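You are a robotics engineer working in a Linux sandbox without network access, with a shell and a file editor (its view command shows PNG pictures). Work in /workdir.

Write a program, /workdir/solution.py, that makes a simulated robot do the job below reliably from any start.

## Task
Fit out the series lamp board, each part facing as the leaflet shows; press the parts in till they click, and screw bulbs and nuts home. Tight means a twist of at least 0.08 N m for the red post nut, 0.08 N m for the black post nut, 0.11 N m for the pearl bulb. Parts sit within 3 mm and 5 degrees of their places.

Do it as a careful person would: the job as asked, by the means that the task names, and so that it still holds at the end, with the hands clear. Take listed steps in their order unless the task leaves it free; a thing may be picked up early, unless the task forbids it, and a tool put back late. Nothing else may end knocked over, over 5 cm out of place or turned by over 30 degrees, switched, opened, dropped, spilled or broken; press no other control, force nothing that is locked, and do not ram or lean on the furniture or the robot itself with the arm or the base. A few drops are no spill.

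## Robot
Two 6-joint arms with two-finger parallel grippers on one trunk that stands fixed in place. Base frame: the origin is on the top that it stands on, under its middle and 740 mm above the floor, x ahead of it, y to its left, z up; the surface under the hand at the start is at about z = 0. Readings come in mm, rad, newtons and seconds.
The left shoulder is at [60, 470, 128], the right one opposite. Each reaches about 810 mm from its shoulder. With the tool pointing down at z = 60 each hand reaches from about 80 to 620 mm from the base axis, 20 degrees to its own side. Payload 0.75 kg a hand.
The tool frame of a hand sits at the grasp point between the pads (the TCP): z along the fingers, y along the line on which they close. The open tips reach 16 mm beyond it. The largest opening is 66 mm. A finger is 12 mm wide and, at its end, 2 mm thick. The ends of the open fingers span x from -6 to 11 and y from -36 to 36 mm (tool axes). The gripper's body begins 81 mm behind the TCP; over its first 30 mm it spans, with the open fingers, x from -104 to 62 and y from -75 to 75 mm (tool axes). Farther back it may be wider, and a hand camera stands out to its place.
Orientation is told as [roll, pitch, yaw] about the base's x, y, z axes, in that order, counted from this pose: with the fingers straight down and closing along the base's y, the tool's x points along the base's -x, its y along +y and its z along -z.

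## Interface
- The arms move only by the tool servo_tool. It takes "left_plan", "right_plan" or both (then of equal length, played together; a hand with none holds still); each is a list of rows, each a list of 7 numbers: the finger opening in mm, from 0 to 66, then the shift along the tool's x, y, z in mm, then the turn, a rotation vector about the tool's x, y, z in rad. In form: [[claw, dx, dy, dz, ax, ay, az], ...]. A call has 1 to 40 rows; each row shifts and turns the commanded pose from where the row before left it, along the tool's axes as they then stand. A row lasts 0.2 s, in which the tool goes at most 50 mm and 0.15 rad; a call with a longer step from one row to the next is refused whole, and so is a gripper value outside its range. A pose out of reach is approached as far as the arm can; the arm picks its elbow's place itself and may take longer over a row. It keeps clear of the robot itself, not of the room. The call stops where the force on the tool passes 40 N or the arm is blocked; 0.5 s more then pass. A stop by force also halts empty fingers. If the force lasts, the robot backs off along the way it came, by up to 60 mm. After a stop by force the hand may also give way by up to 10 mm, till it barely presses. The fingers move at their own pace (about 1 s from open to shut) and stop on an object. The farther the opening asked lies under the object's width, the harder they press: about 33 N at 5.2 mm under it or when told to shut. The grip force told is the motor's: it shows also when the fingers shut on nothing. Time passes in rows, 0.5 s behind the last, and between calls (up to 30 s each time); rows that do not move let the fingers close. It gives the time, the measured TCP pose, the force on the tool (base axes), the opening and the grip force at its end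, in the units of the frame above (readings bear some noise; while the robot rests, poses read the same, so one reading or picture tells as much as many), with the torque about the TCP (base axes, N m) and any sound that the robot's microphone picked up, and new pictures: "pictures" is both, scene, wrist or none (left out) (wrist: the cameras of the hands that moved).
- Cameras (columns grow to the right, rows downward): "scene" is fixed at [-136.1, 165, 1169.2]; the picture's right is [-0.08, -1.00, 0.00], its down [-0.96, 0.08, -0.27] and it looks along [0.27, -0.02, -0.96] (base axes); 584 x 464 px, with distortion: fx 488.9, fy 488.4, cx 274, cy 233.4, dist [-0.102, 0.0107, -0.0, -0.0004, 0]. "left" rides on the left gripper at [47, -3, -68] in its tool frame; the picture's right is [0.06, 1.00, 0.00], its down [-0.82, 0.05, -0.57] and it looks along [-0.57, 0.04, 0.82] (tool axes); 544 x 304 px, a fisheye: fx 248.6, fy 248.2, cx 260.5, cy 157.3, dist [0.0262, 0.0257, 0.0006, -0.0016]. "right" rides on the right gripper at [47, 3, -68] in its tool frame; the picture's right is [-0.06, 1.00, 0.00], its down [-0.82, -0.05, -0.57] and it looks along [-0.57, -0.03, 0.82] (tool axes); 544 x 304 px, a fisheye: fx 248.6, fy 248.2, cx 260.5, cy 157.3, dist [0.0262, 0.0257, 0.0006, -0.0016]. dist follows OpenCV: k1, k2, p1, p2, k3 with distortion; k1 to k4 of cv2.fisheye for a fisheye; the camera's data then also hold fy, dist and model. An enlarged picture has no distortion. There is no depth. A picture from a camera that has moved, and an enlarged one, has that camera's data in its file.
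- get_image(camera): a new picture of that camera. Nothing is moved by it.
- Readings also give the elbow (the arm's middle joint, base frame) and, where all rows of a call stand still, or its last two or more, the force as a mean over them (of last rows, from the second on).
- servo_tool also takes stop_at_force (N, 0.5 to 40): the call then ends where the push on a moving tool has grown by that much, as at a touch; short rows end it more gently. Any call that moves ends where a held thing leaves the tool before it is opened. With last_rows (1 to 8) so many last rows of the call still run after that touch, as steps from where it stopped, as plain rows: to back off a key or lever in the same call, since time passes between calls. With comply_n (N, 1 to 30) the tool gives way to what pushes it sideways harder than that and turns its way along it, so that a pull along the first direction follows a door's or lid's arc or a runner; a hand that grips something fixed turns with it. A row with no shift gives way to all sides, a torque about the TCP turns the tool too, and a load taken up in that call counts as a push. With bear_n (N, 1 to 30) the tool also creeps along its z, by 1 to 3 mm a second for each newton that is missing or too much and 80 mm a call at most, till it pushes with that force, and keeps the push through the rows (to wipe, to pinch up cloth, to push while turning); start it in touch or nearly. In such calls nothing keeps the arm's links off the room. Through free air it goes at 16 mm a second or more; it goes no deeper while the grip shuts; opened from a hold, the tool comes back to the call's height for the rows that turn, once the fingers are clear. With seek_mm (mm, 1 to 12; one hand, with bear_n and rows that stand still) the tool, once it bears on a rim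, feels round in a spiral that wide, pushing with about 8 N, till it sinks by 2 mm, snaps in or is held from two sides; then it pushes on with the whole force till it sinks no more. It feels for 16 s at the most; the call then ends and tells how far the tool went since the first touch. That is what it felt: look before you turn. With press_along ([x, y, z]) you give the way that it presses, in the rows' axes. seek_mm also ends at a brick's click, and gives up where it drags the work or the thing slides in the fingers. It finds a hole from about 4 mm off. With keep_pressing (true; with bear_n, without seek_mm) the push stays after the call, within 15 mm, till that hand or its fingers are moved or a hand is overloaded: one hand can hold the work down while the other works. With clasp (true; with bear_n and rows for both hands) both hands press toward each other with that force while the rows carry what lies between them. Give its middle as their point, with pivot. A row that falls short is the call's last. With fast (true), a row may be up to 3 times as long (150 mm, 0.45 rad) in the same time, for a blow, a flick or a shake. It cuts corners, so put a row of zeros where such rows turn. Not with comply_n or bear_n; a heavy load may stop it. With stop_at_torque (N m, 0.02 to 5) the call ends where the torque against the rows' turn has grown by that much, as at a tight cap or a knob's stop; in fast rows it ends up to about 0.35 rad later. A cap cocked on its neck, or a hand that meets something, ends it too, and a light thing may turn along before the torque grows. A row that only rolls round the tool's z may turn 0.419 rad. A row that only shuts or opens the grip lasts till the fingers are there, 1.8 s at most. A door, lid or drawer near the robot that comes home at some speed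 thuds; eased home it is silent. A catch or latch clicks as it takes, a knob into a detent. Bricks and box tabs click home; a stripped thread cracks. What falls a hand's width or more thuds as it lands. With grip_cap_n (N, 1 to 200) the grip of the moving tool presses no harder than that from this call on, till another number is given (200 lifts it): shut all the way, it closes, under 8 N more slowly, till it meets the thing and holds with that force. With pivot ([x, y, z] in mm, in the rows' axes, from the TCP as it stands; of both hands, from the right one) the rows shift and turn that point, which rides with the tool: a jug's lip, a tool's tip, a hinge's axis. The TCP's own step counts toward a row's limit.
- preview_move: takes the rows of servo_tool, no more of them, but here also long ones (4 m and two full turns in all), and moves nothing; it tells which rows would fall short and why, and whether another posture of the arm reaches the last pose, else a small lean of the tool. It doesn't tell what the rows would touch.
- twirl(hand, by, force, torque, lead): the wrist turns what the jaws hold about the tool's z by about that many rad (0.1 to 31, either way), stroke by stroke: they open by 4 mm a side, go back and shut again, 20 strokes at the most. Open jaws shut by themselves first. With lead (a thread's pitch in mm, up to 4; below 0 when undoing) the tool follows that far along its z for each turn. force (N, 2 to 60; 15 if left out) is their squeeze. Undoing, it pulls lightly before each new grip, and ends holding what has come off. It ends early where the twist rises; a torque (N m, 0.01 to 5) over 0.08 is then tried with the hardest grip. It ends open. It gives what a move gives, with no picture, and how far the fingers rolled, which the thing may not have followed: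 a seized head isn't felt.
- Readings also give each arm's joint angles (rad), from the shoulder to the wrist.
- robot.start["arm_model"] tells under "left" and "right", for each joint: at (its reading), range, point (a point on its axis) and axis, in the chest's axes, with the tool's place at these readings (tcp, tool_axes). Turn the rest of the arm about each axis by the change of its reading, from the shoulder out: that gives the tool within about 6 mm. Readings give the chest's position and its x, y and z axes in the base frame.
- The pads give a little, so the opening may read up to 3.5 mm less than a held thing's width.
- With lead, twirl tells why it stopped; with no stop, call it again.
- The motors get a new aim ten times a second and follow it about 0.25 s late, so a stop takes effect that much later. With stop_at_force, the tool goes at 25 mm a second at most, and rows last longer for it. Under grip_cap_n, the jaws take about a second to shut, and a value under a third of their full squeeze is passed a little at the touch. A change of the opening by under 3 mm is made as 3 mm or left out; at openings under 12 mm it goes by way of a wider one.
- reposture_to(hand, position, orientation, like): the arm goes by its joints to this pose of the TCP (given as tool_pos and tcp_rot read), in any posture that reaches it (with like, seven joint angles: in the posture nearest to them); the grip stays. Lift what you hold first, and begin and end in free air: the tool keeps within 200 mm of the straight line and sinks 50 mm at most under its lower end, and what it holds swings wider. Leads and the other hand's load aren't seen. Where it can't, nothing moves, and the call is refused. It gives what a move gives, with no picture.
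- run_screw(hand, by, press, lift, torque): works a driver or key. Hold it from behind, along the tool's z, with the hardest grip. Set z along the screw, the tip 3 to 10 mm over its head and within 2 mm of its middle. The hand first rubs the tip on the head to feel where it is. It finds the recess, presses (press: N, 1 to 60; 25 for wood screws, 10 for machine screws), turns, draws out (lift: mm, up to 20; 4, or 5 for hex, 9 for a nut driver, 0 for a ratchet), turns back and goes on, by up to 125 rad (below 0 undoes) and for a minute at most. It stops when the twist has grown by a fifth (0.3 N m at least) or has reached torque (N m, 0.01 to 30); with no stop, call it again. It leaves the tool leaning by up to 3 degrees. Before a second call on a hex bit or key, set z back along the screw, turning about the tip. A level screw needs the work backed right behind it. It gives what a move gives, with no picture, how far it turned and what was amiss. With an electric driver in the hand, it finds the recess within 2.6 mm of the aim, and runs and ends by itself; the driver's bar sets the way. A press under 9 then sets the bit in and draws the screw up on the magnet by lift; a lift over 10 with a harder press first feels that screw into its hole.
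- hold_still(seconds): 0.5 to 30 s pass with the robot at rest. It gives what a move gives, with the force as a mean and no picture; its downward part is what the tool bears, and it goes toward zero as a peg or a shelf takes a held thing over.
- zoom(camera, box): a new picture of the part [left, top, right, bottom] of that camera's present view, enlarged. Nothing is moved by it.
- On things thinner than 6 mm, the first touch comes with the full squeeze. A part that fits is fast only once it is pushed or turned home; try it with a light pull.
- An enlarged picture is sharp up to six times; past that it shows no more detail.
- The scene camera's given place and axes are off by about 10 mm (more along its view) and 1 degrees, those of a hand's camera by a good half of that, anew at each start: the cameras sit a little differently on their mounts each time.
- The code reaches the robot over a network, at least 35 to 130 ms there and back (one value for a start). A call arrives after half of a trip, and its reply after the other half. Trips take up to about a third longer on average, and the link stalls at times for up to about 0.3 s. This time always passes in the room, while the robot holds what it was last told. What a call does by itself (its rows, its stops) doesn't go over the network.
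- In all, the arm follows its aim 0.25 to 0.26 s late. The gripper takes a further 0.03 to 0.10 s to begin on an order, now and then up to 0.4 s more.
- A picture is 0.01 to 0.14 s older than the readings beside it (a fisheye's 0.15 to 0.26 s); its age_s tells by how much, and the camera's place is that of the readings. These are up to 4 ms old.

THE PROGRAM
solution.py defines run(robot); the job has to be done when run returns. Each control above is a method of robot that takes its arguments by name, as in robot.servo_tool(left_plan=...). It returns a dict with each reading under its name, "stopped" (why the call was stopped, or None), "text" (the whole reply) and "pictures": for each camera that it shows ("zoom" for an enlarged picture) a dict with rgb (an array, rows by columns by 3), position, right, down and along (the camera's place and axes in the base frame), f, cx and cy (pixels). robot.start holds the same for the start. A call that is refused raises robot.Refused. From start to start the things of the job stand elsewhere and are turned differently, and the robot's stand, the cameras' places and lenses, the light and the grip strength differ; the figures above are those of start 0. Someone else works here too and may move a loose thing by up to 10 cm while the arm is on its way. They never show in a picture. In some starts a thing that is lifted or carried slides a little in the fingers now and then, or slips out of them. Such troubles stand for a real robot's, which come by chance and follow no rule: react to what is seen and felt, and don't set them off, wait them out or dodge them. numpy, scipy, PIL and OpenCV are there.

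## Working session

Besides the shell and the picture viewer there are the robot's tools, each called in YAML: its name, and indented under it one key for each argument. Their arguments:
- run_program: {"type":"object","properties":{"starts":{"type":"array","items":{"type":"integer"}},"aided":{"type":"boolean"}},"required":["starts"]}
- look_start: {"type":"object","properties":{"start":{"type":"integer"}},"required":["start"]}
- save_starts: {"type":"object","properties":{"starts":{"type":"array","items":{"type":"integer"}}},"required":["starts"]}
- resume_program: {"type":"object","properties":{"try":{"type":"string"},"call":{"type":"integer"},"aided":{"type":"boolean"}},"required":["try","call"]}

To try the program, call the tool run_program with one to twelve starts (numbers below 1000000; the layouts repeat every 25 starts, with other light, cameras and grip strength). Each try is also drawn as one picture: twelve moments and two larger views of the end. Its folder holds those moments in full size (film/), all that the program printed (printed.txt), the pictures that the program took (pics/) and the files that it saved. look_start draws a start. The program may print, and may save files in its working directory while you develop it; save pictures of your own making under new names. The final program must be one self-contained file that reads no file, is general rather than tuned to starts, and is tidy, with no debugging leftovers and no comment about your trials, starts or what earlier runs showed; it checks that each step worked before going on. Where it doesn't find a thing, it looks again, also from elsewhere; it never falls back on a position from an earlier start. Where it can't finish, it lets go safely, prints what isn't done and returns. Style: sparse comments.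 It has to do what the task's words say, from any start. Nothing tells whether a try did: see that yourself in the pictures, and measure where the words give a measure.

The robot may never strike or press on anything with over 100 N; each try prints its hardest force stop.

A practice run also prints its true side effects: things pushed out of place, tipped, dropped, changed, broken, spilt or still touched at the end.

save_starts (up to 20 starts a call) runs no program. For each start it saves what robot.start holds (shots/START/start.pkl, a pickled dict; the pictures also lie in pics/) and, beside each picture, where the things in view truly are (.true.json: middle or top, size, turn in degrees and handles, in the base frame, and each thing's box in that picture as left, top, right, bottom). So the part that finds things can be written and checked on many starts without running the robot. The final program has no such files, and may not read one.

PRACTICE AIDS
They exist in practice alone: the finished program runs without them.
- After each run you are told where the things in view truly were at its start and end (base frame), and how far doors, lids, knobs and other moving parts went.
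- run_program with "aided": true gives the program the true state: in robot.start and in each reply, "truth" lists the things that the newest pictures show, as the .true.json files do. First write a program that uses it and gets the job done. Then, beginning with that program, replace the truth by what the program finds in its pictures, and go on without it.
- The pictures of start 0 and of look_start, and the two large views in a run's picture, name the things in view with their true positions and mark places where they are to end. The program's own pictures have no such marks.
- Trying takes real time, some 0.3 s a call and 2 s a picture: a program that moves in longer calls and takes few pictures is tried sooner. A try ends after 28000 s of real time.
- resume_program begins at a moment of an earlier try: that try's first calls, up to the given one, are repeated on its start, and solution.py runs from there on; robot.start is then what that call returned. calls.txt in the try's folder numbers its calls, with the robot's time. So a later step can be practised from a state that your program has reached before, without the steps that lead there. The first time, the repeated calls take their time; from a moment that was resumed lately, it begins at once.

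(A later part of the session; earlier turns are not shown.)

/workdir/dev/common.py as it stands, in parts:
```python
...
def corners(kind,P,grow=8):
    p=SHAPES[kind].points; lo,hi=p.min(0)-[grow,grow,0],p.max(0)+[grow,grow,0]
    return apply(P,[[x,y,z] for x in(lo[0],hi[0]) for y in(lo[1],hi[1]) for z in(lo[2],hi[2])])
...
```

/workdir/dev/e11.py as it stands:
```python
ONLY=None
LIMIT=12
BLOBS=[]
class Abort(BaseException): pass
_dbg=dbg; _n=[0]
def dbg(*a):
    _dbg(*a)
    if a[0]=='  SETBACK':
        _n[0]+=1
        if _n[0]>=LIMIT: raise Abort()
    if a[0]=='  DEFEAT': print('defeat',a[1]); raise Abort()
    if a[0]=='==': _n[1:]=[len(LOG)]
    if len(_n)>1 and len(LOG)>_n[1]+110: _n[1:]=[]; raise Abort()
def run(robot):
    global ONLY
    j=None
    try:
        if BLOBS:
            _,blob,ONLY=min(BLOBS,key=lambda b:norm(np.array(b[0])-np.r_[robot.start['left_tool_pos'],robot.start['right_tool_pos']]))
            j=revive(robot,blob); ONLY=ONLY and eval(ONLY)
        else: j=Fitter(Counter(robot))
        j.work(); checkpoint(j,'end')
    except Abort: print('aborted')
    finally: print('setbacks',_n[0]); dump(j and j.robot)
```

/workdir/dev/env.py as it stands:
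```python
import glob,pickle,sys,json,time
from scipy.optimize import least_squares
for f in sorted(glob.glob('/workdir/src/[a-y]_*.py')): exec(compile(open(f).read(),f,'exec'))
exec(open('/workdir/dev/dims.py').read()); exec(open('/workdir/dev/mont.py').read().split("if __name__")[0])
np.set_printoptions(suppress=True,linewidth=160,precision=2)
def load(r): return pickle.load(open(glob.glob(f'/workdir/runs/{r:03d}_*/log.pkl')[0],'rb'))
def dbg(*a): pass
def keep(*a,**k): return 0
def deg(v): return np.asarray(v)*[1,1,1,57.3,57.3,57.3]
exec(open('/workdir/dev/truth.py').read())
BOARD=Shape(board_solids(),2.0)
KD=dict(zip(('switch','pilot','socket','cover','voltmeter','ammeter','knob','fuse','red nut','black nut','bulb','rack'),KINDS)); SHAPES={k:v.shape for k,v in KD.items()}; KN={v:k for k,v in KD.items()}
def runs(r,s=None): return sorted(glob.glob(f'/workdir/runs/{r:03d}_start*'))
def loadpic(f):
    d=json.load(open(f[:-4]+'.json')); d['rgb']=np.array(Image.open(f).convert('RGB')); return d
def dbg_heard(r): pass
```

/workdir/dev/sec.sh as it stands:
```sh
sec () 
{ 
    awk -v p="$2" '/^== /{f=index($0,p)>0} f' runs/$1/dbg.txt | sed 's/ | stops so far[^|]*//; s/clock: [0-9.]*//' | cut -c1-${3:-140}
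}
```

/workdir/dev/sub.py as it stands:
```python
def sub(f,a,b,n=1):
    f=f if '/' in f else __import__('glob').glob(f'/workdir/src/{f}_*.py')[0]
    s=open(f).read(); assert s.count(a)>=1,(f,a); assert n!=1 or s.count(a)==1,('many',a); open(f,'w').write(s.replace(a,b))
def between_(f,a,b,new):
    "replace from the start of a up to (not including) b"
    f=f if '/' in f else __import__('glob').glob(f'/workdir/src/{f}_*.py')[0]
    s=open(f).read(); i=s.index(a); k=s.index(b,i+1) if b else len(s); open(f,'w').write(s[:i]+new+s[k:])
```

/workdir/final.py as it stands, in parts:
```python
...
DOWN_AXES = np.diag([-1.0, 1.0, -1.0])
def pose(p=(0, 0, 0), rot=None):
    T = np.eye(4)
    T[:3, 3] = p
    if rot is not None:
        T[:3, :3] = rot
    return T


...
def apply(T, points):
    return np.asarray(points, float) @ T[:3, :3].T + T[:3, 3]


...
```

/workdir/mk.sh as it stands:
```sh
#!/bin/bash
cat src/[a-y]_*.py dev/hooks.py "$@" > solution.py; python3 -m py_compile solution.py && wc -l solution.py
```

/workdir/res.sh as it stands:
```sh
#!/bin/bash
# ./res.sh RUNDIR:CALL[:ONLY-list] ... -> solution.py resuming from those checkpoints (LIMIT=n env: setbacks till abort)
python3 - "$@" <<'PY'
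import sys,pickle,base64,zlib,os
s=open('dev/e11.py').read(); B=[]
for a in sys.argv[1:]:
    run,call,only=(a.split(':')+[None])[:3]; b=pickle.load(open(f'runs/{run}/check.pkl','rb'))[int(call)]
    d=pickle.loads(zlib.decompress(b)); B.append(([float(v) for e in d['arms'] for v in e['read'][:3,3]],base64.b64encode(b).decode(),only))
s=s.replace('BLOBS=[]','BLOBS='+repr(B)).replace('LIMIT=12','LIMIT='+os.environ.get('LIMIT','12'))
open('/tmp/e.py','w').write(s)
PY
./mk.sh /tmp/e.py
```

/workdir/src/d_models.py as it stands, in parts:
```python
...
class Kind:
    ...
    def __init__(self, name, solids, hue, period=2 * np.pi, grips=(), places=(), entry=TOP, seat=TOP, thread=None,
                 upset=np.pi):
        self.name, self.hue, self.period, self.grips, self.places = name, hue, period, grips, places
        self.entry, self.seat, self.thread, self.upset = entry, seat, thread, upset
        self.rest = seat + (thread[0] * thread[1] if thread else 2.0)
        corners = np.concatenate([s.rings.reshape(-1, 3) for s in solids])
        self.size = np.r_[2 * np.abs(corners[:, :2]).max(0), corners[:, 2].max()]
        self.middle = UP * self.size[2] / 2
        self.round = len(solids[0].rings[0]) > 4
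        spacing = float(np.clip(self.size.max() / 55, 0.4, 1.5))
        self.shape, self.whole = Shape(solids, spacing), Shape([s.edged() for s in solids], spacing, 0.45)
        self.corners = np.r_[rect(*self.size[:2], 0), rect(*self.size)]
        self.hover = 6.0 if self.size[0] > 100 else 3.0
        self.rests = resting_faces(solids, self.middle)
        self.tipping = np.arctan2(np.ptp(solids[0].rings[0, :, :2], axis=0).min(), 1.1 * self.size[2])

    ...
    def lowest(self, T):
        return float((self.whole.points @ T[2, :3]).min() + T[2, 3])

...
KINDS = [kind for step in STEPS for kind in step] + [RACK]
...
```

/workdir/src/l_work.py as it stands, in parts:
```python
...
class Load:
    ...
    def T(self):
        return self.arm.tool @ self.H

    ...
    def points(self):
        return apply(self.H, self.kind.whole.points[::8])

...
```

```bash
cd /workdir && python3 - <<'E'
exec(open('/workdir/dev/env.py').read())
for k in KINDS: print(k.name,round(k.lowest(np.eye(4)),2),round(k.lowest(pose(rot=DOWN_AXES))+k.size[2],2),k.size,len(k.whole.points))
E
cat src/b_shapes.py; grep -n "lowest\|whole" src/*.py | cut -c1-170
```

```text
switch module 0.0 0.0 [26.   46.   27.83] 1306
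pilot lamp module 0.0 0.0 [26.  46.  25.3] 1392
three-pin module 0.0 0.0 [48.   46.   24.03] 1522
cover plate 9.0 0.0 [184.  58.   9.] 908
voltmeter 0.0 0.0 [50.61 50.61 25.9 ] 1876
ammeter 0.0 0.0 [47.8  47.8  26.18] 1184
knob -0.03 0.0 [26.11 26.11 18.43] 1754
fuse carrier 0.0 0.0 [46.  18.  28.7] 3736
red nut -0.03 0.0 [16.87 16.87 18.03] 1732
black nut -0.03 0.0 [16.87 16.87 18.03] 1732
bulb 0.0 0.0 [44.5  44.5  74.85] 2856
rack 0.0 0.0 [220.    50.    20.03] 940
# ---------------------------------------------------------------- shapes

COLOURS = {
    "table": (118, 118, 110), "wood": (128, 84, 56), "pit": (75, 48, 32), "white": (222, 218, 210),
    "cream": (225, 215, 180), "red": (205, 50, 35), "black": (42, 42, 42), "teal": (68, 136, 142),
    "brass": (170, 130, 35), "steel": (150, 150, 150), "bore": (15, 15, 15), "well": (130, 112, 70),
    "beech": (165, 130, 70), "finger": (35, 34, 33), "shade": (45, 70, 72), "slate": (95, 98, 108),
}
MATERIAL = {name: i for i, name in enumerate(COLOURS)}
PALETTE = np.array(list(COLOURS.values()), float)


def rect(w, l, z, x=0.0, y=0.0):
    return np.array([[x + a * w / 2, y + b * l / 2, z] for a, b in ((1, 1), (-1, 1), (-1, -1), (1, -1))], float)


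def ring(d, z, x=0.0, y=0.0, n=28):
    a = np.arange(n) * 2 * np.pi / n
    r = d / 2 * (1 + np.pi ** 2 / (3 * n * n))
    return np.c_[x + r * np.cos(a), y + r * np.sin(a), np.full(n, float(z))]


class Solid:
    """A convex body lofted through rings of corners, lowest first; `lines` names the rings that show as edges."""

    def __init__(self, rings, material, lines=None, uprights=True, walls=None):
        V = self.rings = np.array(rings, float)
        self.material, self.uprights, self.walls = material, uprights, walls
        self.lines = range(len(V)) if lines is None else lines
        nxt = np.roll(V, -1, 1)
        sides = unit(np.cross(nxt[1:] - V[:-1], V[1:] - nxt[:-1]))
        caps = unit(np.cross(V[[0, -1]], nxt[[0, -1]]).sum(1)) * [[-1], [1]]
        self.normals = np.r_[sides.reshape(-1, 3), caps]
        self.offsets = (self.normals * np.r_[V[:-1].reshape(-1, 3), V[[0, -1], 0]]).sum(1)
        self.materials = np.array([MATERIAL[walls or material]] * (len(self.normals) - 1) + [MATERIAL[material]])
        self.centre = V.reshape(-1, 3).mean(0)
        self.radius = np.linalg.norm(V - self.centre, axis=2).max() + 0.01
        n = V.shape[1]
        faces = np.r_[np.tile(caps[0], (1, n, 1)), sides, np.tile(caps[1], (1, n, 1))]
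        edges = [np.c_[V[k], nxt[k], faces[k], faces[k + 1]] for k in self.lines]
        if uprights:
            edges += [np.c_[V[k], V[k + 1], np.roll(sides[k], 1, 0), sides[k]] for k in range(len(V) - 1)]
        self.edges = np.concatenate(edges) if edges else np.zeros((0, 12))

    def edged(self):
        return self if self.lines else Solid(self.rings, self.material)

    def moved(self, T):
        return Solid(apply(T, self.rings), self.material, self.lines, self.uprights, self.walls)


def box(w, l, z0, z1, material, x=0.0, y=0.0, **kw):
    return Solid([rect(w, l, z0, x, y), rect(w, l, z1, x, y)], material, **kw)


def cushion(w, l, z0, z1, radius, material):
    """A box with rounded edges."""
    arc = np.linspace(0, np.pi / 2, 6)
    a = (np.arange(4)[:, None] * np.pi / 2 + arc).ravel()
    core, out = np.repeat(rect(w - 2 * radius, l - 2 * radius, 0), len(arc), 0), np.c_[np.cos(a), np.sin(a), 0 * a]
    lower = [(radius * np.cos(t), z0 + radius * (1 - np.sin(t))) for t in arc[-2::-1]]
    upper = [(radius * np.cos(t), z1 - radius * (1 - np.sin(t))) for t in arc[:-1]]
    return Solid([core + r * out + z * UP for r, z in lower + upper], material)


def drum(d, z0, z1, material, x=0.0, y=0.0, n=28, **kw):
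    return Solid([ring(d, z0, x, y, n), ring(d, z1, x, y, n)], material, **kw)


def decal(corners, material, weight=1):
    return Solid([corners - 0.05 * UP, corners + 0.03 * UP], material, lines=[1] * weight, uprights=False)


class Shape:
    """Convex solids with points strung along their edges.

    `dimming` darkens the faces that don't look up; on a shape that `bears`, things may lie.
    """

    def __init__(self, solids, spacing=1.0, dimming=0.0, bears=False):
        self.solids, self.dimming, self.bears = solids, dimming, bears
        self.edges = np.concatenate([s.edges for s in solids])
        length = np.linalg.norm(self.edges[:, 3:6] - self.edges[:, :3], axis=1)
        count = np.where(length > 0.3, np.maximum(np.round(length / spacing), 1), 0).astype(int)
        self.edge = np.repeat(np.arange(len(count)), count)
        self.part = np.concatenate([(np.arange(c) + 0.5) / c for c in count if c])[:, None]
        e = self.edges[self.edge]
        self.points = e[:, :3] + self.part * (e[:, 3:6] - e[:, :3])
        self.tangents = unit(e[:, 3:6] - e[:, :3])
        self.faces = e[:, 6:9], e[:, 9:12]
        self.smooth = (e[:, 6:9] * e[:, 9:12]).sum(1) > 0.93

    def cast(self, origin, rays):
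        """Depth, material and normal where each ray first meets the shape."""
        depth = np.full(len(rays), np.inf)
        material = np.full(len(rays), -1)
        normal = np.zeros((len(rays), 3))
        for s in self.solids:
            c = s.centre - origin
            near = np.flatnonzero(c @ c - np.maximum(rays @ c, 0) ** 2 < s.radius ** 2)
            if not len(near):
                continue
            slope = rays[near] @ s.normals.T
            t = (s.offsets - s.normals @ origin) / np.where(np.abs(slope) < 1e-9, 1e-9, slope)
            enter = np.where(slope <= -1e-9, t, -np.inf)
            face = enter.argmax(1)
            t0 = enter[np.arange(len(near)), face]
            hit = (t0 < np.where(slope > -1e-9, t, np.inf).min(1)) & (t0 > 0) & (t0 < depth[near])
            k = near[hit]
            depth[k], material[k], normal[k] = t0[hit], s.materials[face[hit]], s.normals[face[hit]]
        return depth, material, normal


src/b_shapes.py:24:    """A convex body lofted through rings of corners, lowest first; `lines` names the rings that show as edges."""
src/d_models.py:128:        self.shape, self.whole = Shape(solids, spacing), Shape([s.edged() for s in solids], spacing, 0.45)
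src/d_models.py:144:    def lowest(self, T):
src/d_models.py:145:        return float((self.whole.points @ T[2, :3]).min() + T[2, 3])
src/d_models.py:148:        """Its pose when turned by `rot`, with its middle over (x, y) and its lowest point on the level `floor`."""
src/d_models.py:150:        return pose((x - middle[0], y - middle[1], floor - self.lowest(pose(rot=rot))), rot)
src/h_room.py:76:        return TOP if self.kind.lowest(self.T) > TOP / 2 else 0.0
src/i_detect.py:156:def rank_guesses(view, camera, guesses, reach, whole=False):
src/i_detect.py:161:        line = Outline(view, kind.whole if whole else kind.shape, T, (), "wood" if P[2, 3] > TOP - 1 else "table", 70)
src/i_detect.py:233:            fit = fit_pose(view, kind.whole, start, spread, 3.0 * coarse + 2, T, others + taken, about=kind.middle)
src/i_detect.py:245:            ray, high = thing.middle - camera[:3, 3], kind.lowest(thing.T) - floor
src/j_plan.py:248:                if more < 12 and gap(apply(Q, kind.whole.points[::6]), blocks + own, 20.0) >= 20:
src/l_work.py:14:        self.shape = kind.whole if route.purpose == "rescue" else kind.shape
src/l_work.py:22:        return apply(self.H, self.kind.whole.points[::8])
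src/l_work.py:113:        over = apply(P, kind.whole.points)[:, 2].max() - apply(P @ grasp.T, TIP)[2]
src/l_work.py:126:            shape, spread = kind.whole, [3, 3, 3, 0.03, 0.03, 0.03]
src/l_work.py:225:        T = shift(z=-kind.lowest(T @ load.H)) @ T
src/l_work.py:229:        dbg("    down", P[:3, 3], kind.lowest(P), np.degrees(np.arccos(min(P[2, 2], 1))))
```

```bash
cd /workdir && python3 - <<'E'
exec(open('dev/sub.py').read())
sub('d','''        corners = np.concatenate([s.rings.reshape(-1, 3) for s in solids])
        self.size = np.r_[2 * np.abs(corners[:, :2]).max(0), corners[:, 2].max()]
''','''        self.vertices = np.concatenate([s.rings.reshape(-1, 3) for s in solids])
        self.size = np.r_[2 * np.abs(self.vertices[:, :2]).max(0), self.vertices[:, 2].max()]
''')
sub('d','(self.whole.points @ T[2, :3])','(self.vertices @ T[2, :3])')
sub('l','return apply(self.H, self.kind.whole.points[::8])','return apply(self.H, np.r_[self.kind.whole.points, self.kind.vertices][::8])')
E
time python3 dev/drop.py; grep -n "^==" runs/036_start75/dbg.txt; sed -n '183,200p' runs/036_start75/calls.txt
```

```text
switch module 14 none 0 asitlay 0 maxt 1 
pilot lamp module 14 none 0 asitlay 2 maxt 1 
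three-pin module 14 none 0 asitlay 0 maxt 1 
cover plate 40 none 0 asitlay 2 maxt 1 
voltmeter 14 none 0 asitlay 0 maxt 4 
ammeter 14 none 0 asitlay 1 maxt 1 
knob 14 none 0 asitlay 1 maxt 2 
fuse carrier 14 none 0 asitlay 6 maxt 1 
red nut 14 none 0 asitlay 1 maxt 3 
black nut 14 none 0 asitlay 2 maxt 3 
bulb 14 none 0 asitlay 1 maxt 3 
bulb 14 none 0 asitlay 0 maxt 3 
16:== survey call 27 clock 69.30
35:== switch module (-135, -62) call 36 clock 75.80
58:== switch module (-107, -62) call 57 clock 125.70
82:== switch module (-79, -62) call 82 clock 167.20
118:== pilot lamp module (-51, -62) call 125 clock 241.70
145:== three-pin module (-12, -62) call 152 clock 281.80
169:== cover plate (-68, -62) call 177 clock 327.10
183 339.8 s servo_tool
184 347.7 s servo_tool
185 348.6 s reposture_to
186 348.7 s get_image
187 351.1 s servo_tool
188 351.2 s zoom
189 355.1 s servo_tool
190 355.2 s zoom
191 360.3 s servo_tool
192 360.4 s zoom
193 367.8 s servo_tool
194 367.9 s zoom
195 375.8 s servo_tool
196 375.9 s zoom
197 376.2 s zoom
198 376.4 s zoom
199 376.7 s zoom
200 377.0 s zoom
real	2m22.369s
user	4m35.333s
sys	0m2.777s
```

```bash
cd /workdir && ./res.sh "036_start75:177:[COVER,VOLTMETER,KNOB]"
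```

```text
2559 solution.py
```

resume_program:
  try: "036_start75"
  call: 177

```text
start 75: the program ran to its end; ended at 633 s after 160 calls; force stops 0; side effects: none; picture: runs/038_start75/film.png
truly, at the start (base frame, mm): series lamp board middle [276.0, 49.0, 38.0], turned -2.0 degrees; switch module middle [308.0, 330.0, 14.0], turned -95.0 degrees; switch module middle [22.0, 316.0, 14.0], turned 147.0 degrees; switch module middle [44.0, 167.0, 14.0], turned 16.0 degrees; pilot lamp module middle [303.0, 230.0, 13.0], turned 47.0 degrees; three-pin module middle [307.0, 432.0, 12.0], turned -89.0 degrees; cover plate middle [458.0, 435.0, 5.0], turned -104.0 degrees; round voltmeter middle [475.0, -248.0, 13.0], turned -60.0 degrees; square ammeter middle [202.0, -280.0, 13.0], turned -36.0 degrees; fuse carrier middle [99.0, 347.0, 15.0], turned 135.0 degrees; fuse carrier middle [202.0, 397.0, 15.0], turned 58.0 degrees; pointer knob middle [206.0, -181.0, 9.0], turned 6.0 degrees; red post nut middle [352.0, -120.0, 9.0], turned 134.0 degrees; black post nut middle [271.0, -342.0, 9.0], turned 145.0 degrees; pearl bulb middle [513.0, -329.0, 38.0], turned -24.0 degrees; pearl bulb middle [303.0, -204.0, 38.0], turned 133.0 degrees
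truly, at the end (base frame, mm): series lamp board middle [276.0, 49.0, 38.0], turned -2.0 degrees; switch module middle [167.0, -10.0, 51.0], turned -2.0 degrees; switch module middle [195.0, -11.0, 51.0], turned -2.0 degrees; switch module middle [139.0, -9.0, 51.0], turned -2.0 degrees; pilot lamp module middle [223.0, -12.0, 50.0], turned -2.0 degrees; three-pin module middle [262.0, -13.0, 49.0], turned -2.0 degrees; cover plate middle [206.0, -11.0, 53.0], turned -2.0 degrees; round voltmeter middle [347.0, 109.0, 49.0], turned -2.0 degrees; square ammeter middle [202.0, -280.0, 13.0], turned -36.0 degrees; fuse carrier middle [99.0, 347.0, 15.0], turned 135.0 degrees; fuse carrier middle [202.0, 397.0, 15.0], turned 58.0 degrees; pointer knob middle [297.0, 52.0, 57.0], turned -1.0 degrees; red post nut middle [352.0, -120.0, 9.0], turned 134.0 degrees; black post nut middle [271.0, -342.0, 9.0], turned 145.0 degrees; pearl bulb middle [513.0, -329.0, 38.0], turned -24.0 degrees; pearl bulb middle [303.0, -204.0, 38.0], turned 133.0 degrees
setbacks 1
real 712 in calls 340
```

```bash
cd /workdir && grep -v "lower\|settled" runs/038_start75/dbg.txt | cut -c1-150; . dev/sec.sh; sec 036_start69 "knob" 230 | grep -v "lower" | head -40
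```

```text
== survey call 177 clock 0
== cover plate (-68, -62) call 177 clock 0
  route left fit [228.16  19.5 ] 7.45 lean 0 w 58 d 3 at [478.25 466.47] -103.66 end tilt 0.00 0.00
    part 0 0.75 0.75 [ 0.23 -2.14 -1.41 -0.28 -0.11  0.06]
    near 2 0.54 [-0.18  0.14 -0.11 -0.03 -0.01  0.01]
    grip 57.00 58 33.00
    held 3 0.55 0.55 [-0.49  0.59  5.09 -0.03 -0.19  0.1 ]
    board 4 0.66 831 [-0.77 -0.62  0.9  -0.21 -0.2   0.03]
    offered [ 0.26 -0.58 67.17 -0.25 -0.07 -0.14]
      at [-0.08  0.46 49.08  0.01 -0.06  0.13]
      at [-0.08  0.46 49.08  0.01 -0.06  0.13]
      at [-0.08  0.46 49.08  0.01 -0.06  0.13]
    held 5 0.55 0.55 [-0.32 -0.26 -0.   -0.05 -0.16 -0.09]
      at [ 0.16 -0.13 48.95 -0.02 -0.15  0.2 ]
      REGRIP 57.00
    held 6 0.50 0.50 [-0.55  0.62 -0.3  -0.25 -0.23 -0.23]
      HEARD snap 370.40
      bear 24 [-0.7, 6.6, 27.7] clock: 370.4 | heard: snap
      at [ 0.29  0.29 47.26 -0.55 -0.5   0.06]
== voltmeter (68, 63) call 208 clock 373.90
  route right relay [100. -80.] 23.51 lean 0 w 50.40 d 4.50 at [ 498.7  -217.31] -60.25 end tilt 0.00 0.00
    part 7 0.80 0.80 [-1.43 -2.62  2.12  0.18 -0.08  0.37]
    near 9 0.79 [ 0.07 -0.06 -0.18 -0.    0.06 -0.11]
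    grip 49.70 50.40 32.50
    held 10 0.77 0.77 [-0.23  0.25  0.14  0.01  0.13 -0.13]
    down [100.13 -78.52   1.75] 1.56 0.53
        look 11
        look 12
      preview every row is in reach
  route left fit [368.19 139.97] 20.33 lean 0 w 50.40 d 4.50 at [100.13 -78.52] 29.92 end tilt 0.00 0.00
    part 13 0.01 0.03 [ 0.66 12.15 -2.71 -0.19  0.   -1.53]
    hints left []
    seen voltmeter 0.66 [  5.04 -69.54   0.  ] 28.59 tilt 0.00
  SETBACK it isn't where it was 
      preview left hand would fall short: row 5, 6 (row 5: the arm would meet the robot's body; short by 56.0 mm and 0.087 rad; no clear posture reach
      preview left hand would fall short: row 5, 6 (row 5: the arm would meet the robot's body; short by 55.0 mm and 0.087 rad; no clear posture reach
      preview left hand would fall short: row 5, 6 (row 5: the arm would meet the robot's body; short by 59.0 mm and 0.087 rad; no clear posture reach
      preview left hand would fall short: row 4, 5, 6 (row 4: the arm would meet the robot's body; short by 71.0 mm and 0.297 rad; no clear posture re
      preview left hand would fall short: row 5, 6 (row 5: the arm would meet the robot's body; short by 52.0 mm and 0.07 rad; no clear posture reache
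      preview every row is in reach
  route right relay [100. -80.] 40.04 lean 0.20 w 50.40 d 4.50 at [  5.04 -69.54] 28.59 end tilt 0.00 0.20
    part 16 0.64 0.74 [ 1.3  -2.03  2.03 -0.41  0.28  0.62]
    near 18 0.72 [ 0.16  0.43 -0.17 -0.15 -0.06  0.14]
    grip 49.70 50.40 33.00
    held 19 0.83 0.83 [-1.22  0.23  0.35 -0.04  0.08 -0.16]
    down [ 99.82 -79.33   1.76] 1.64 0.31
        look 20
        look 21
      preview every row is in reach
  route left fit [368.19 139.97] 25.41 lean 0 w 50.40 d 4.50 at [ 99.82 -79.33] 149.99 end tilt 0.00 0.00
    part 22 0.77 0.77 [ 0.64 -0.38  4.46  0.32 -0.57 -0.26]
    near 24 0.76 [-0.14 -0.1  -0.21  0.2  -0.11  0.12]
    grip 49.50 50.40 33.30
    held 25 0.80 0.80 [-2.06  0.46  1.48  0.14 -0.12 -3.49]
    board 26 0.82 398 [-0.63  0.12 -0.85 -0.43  0.01 -0.01]
    offered [-0.51  0.56 48.84  0.36  0.42 -0.21]
      at [-1.43  0.06 39.65  0.28  0.61 -0.38]
      at [-1.43  0.06 39.65  0.28  0.61 -0.38]
      at [-1.43  0.06 39.65  0.28  0.61 -0.38]
    held 27 0.74 0.74 [-1.11 -0.14 -0.05  0.12 -0.13 -3.13]
      at [-0.32 -0.25 39.64  0.16  0.47  2.73]
      REGRIP 49.70
    held 28 0.73 0.73 [ 0.75  0.5  -0.69  0.05 -0.18 -0.21]
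      HEARD snap 569.10
      bear 24 [-5.5, 7.8, 28.5] clock: 569.1 | heard: snap
      at [-0.04 -0.47 37.63 -1.4  -1.52  0.14]
    board 29 0.81 351 [-0.5  -0.1  -0.41 -0.25  0.06  0.02]
    held 30 0.71 0.71 [ 0.42  0.1  -2.    0.22 -0.17 -0.11]
      FACING 0.20
== knob (20, 4) call 307 clock 572.90
  route right fit [318.28  82.58] 25.36 lean 0 w 26 d 4 at [ 228.4  -150.56] 6.52 end tilt 0.00 0.00
    part 31 0.73 0.73 [-1.76 -0.46 -0.28 -0.35  0.18  0.21]
    near 33 0.68 [ 0.2   0.14  0.23 -0.16  0.13 -0.29]
    grip 23.90 26 32.90
    held 34 0.63 0.63 [-1.11  0.17 -0.25 -0.1  -0.25  0.31]
    board 35 0.66 550 [ 0.07  0.35  0.35 -0.25  0.02  0.08]
    offered [ 1.01  0.23 64.72 -0.19 -0.04  0.26]
      at [-1.03 -1.78 51.14 -0.73  0.13  0.4 ]
      at [-1.03 -1.78 51.14 -0.73  0.13  0.4 ]
      at [-1.03 -1.78 51.14 -0.73  0.13  0.4 ]
    held 36 0.56 0.56 [ 0.03 -0.02  0.03  0.08 -0.05 -0.21]
      at [-0.31 -0.66 48.8  -0.93  0.23  0.49]
      HEARD snap 619.20
      bear 24 [1.3, 1.3, 29.2] clock: 619.2 | heard: snap
      at [-0.63 -1.47 47.11  0.04 -0.1   0.49]
    board 37 0.63 480 [-0.07  0.32  0.15 -0.21 -0.24  0.16]
    held 38 0.57 0.57 [-0.11  0.33  0.15  0.11 -0.31 -0.2 ]
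      FACING 0.55
== end call 337 clock 633.10
== knob (20, 4) call 457 clock 1220.80
      preview every row is in reach
  route right rescue [ 140. -220.] 57.59 lean 0.70 w 26 d 4 at [ 144.98 -378.59] -94.53 end tilt 0.00 0.70
    near 145 0.64 [-0.09 -0.45 -0.3   0.08  0.14  0.8 ]
      HALT | stopped in row 5 (right hand): the force on the tool passed its limit at 40 N (the readings are from after the stop); the commanded pose is now the measured one
    seen knob 0.73 [ 145.24 -378.67    0.  ] -93.30 tilt 0.00
  SETBACK stopped in row 5 (right hand): the force on the tool passed its limit at 40 N (the readings are from after the stop); the commanded pose is now the measured one 
      preview every row is in reach
  route right rescue [ 140. -220.] 117.13 lean 0.70 w 26 d 4 at [ 145.24 -378.67] -93.30 end tilt 0.00 0.70
    near 147 0.64 [-0.38 -0.71 -0.64  0.22  0.05 -0.36]
      HALT | stopped in row 5 (right hand): the force on the tool passed its limit at 46 N (the readings are from after the stop); the commanded pose is now the measured one
    seen knob 0.76 [ 145.8  -378.82    0.  ] -94.66 tilt 0.00
  SETBACK stopped in row 5 (right hand): the force on the tool passed its limit at 46 N (the readings are from after the stop); the commanded pose is now the measured one 
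      preview every row is in reach
  route right rescue [ 140. -220.] 122.26 lean 0.40 w 26 d 4 at [ 145.8  -378.82] -94.66 end tilt 0.00 0.40
    near 149 0.66 [-0.78 -0.97 -0.82  0.05  0.22  1.03]
      settled 0 [ 0.23 -0.6  -0.81]
    grip 24.70 26 33.10
    held 150 0.88 0.88 [-0.17  0.4  -0.84  0.32 -0.1  -0.89]
    down [ 139.85 -220.23   -0.48] -0.52 0.09
        look 151
        look 152
    seen knob 0.75 [ 141.11 -220.43    0.  ] -64.59 tilt 0.00
  route right fit [327.17 -78.  ] 0.50 lean 0 w 26 d 4 at [ 141.11 -220.43] -64.59 end tilt 0.00 0.00
    part 154 0.75 0.75 [-0.12  0.37 -1.15  0.19  0.35  0.15]
    near 156 0.68 [-0.19 -0.04  0.34  0.05  0.13 -0.11]
      settled 0 [ 0.72 -0.06 -0.42]
    grip 24.70 26 33.40
    held 157 0.74 0.74 [ 0.19  0.31 -0.76  0.04 -0.35  0.04]
    board 158 0.67 581 [-0.21  0.33  0.48 -0.15  0.   -0.03]
      settled 0 [-0.24 -0.28 -0.65]
    offered [-0.28  0.24 61.65 -0.37 -0.37 -0.09]
      at [-0.39 -0.53 49.88 -0.19  0.61  0.16]
      at [-0.39 -0.53 49.88 -0.19  0.61  0.16]
      at [-0.39 -0.53 49.88 -0.19  0.61  0.16]
    held 159 0.72 0.72 [ 0.07  0.01 -0.14  0.07 -0.03 -0.02]
      at [-0.36 -0.01 49.51 -0.26  0.5   0.16]
      HEARD snap 1315.60
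      bear 24 [-1.7, -1.2, 29.3]  | heard: snap
      at [-1.63 -0.06 45.22  0.22  1.21  0.08]
```

```bash
cd /workdir && ls && wc -l src/*.py && cat mk.sh res.sh && cat dev/strip.py
```

```text
__pycache__
dev
final.py
mk.sh
pics
res.sh
runs
shots
solution.py
src
src_bak10
src_bak6
src_bak7
src_bak8
src_bak9
src_ctx1
start0
truthlist.py
    82 src/a_head.py
   113 src/b_shapes.py
   244 src/c_view.py
   191 src/d_models.py
    40 src/e_kin.py
    68 src/f_calib.py
   291 src/g_arm.py
    90 src/h_room.py
   251 src/i_detect.py
   291 src/j_plan.py
   295 src/k_job.py
   512 src/l_work.py
  2468 total
#!/bin/bash
cat src/[a-y]_*.py dev/hooks.py "$@" > solution.py; python3 -m py_compile solution.py && wc -l solution.py
#!/bin/bash
# ./res.sh RUNDIR:CALL[:ONLY-list] ... -> solution.py resuming from those checkpoints (LIMIT=n env: setbacks till abort)
python3 - "$@" <<'PY'
import sys,pickle,base64,zlib,os
s=open('dev/e11.py').read(); B=[]
for a in sys.argv[1:]:
    run,call,only=(a.split(':')+[None])[:3]; b=pickle.load(open(f'runs/{run}/check.pkl','rb'))[int(call)]
    d=pickle.loads(zlib.decompress(b)); B.append(([float(v) for e in d['arms'] for v in e['read'][:3,3]],base64.b64encode(b).decode(),only))
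s=s.replace('BLOBS=[]','BLOBS='+repr(B)).replace('LIMIT=12','LIMIT='+os.environ.get('LIMIT','12'))
open('/tmp/e.py','w').write(s)
PY
./mk.sh /tmp/e.py
"""src/*.py -> final.py without the development calls"""
import ast,glob,re,sys
s=''.join(open(f).read() for f in sorted(glob.glob('/workdir/src/[a-y]_*.py')))
def devcall(v): return isinstance(v,ast.Call) and isinstance(v.func,ast.Name) and (v.func.id.startswith('dbg') or v.func.id in('keep','track'))
drop=set()
for node in ast.walk(ast.parse(s)):
    if isinstance(node,(ast.Expr,ast.Assign)) and devcall(node.value): drop|=set(range(node.lineno,node.end_lineno+1))
s=''.join(l for i,l in enumerate(s.splitlines(True),1) if i not in drop)
def sub(a,b):
    global s
    assert s.count(a)==1,(s.count(a),a); s=s.replace(a,b)
sub('''        try:
            self.take(self.robot.reposture_to(hand=self.name, position=position, orientation=orientation, like=like))
        except self.robot.Refused as refusal:
''','''        with suppress(self.robot.Refused):
            self.take(self.robot.reposture_to(hand=self.name, position=position, orientation=orientation, like=like))
''')
sub('''            try:
                step()
            except (Setback, self.robot.Refused, ValueError, cv2.error) as setback:
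''','''            with suppress(Setback, self.robot.Refused, ValueError, cv2.error):
                step()
''')
sub(' and dbg_wanted(self, kind, place)','')
sub('        first = fit.score\n','')
sub('''                arm.bear(force)
                self.height_at(site)
''','''                arm.bear(force)
''')
sub('        reply = self.call(self.still(rows), bear_n','        self.call(self.still(rows), bear_n')
s=s.rstrip('\n')+'\n'
ast.parse(s)
assert not re.search(r'dbg|\bkeep\(|\btrack\(|\bsaid\(|\bdeg\(',s)
open('/workdir/final.py','w').write(s)
print(len(s.splitlines()),'lines; long:',[(i,len(l)) for i,l in enumerate(s.splitlines(),1) if len(l)>120])
```

```bash
cd /workdir; ls runs | tail -30
```

```text
033_start38
033_start39
033_start9
034_start38
035_start40
035_start41
035_start43
035_start44
035_start50
035_start51
035_start52
035_start53
035_start54
035_start55
035_start56
035_start57
036_start58
036_start59
036_start60
036_start66
036_start67
036_start69
036_start75
036_start76
036_start77
036_start78
036_start80
036_start81
037_start76
038_start75
```

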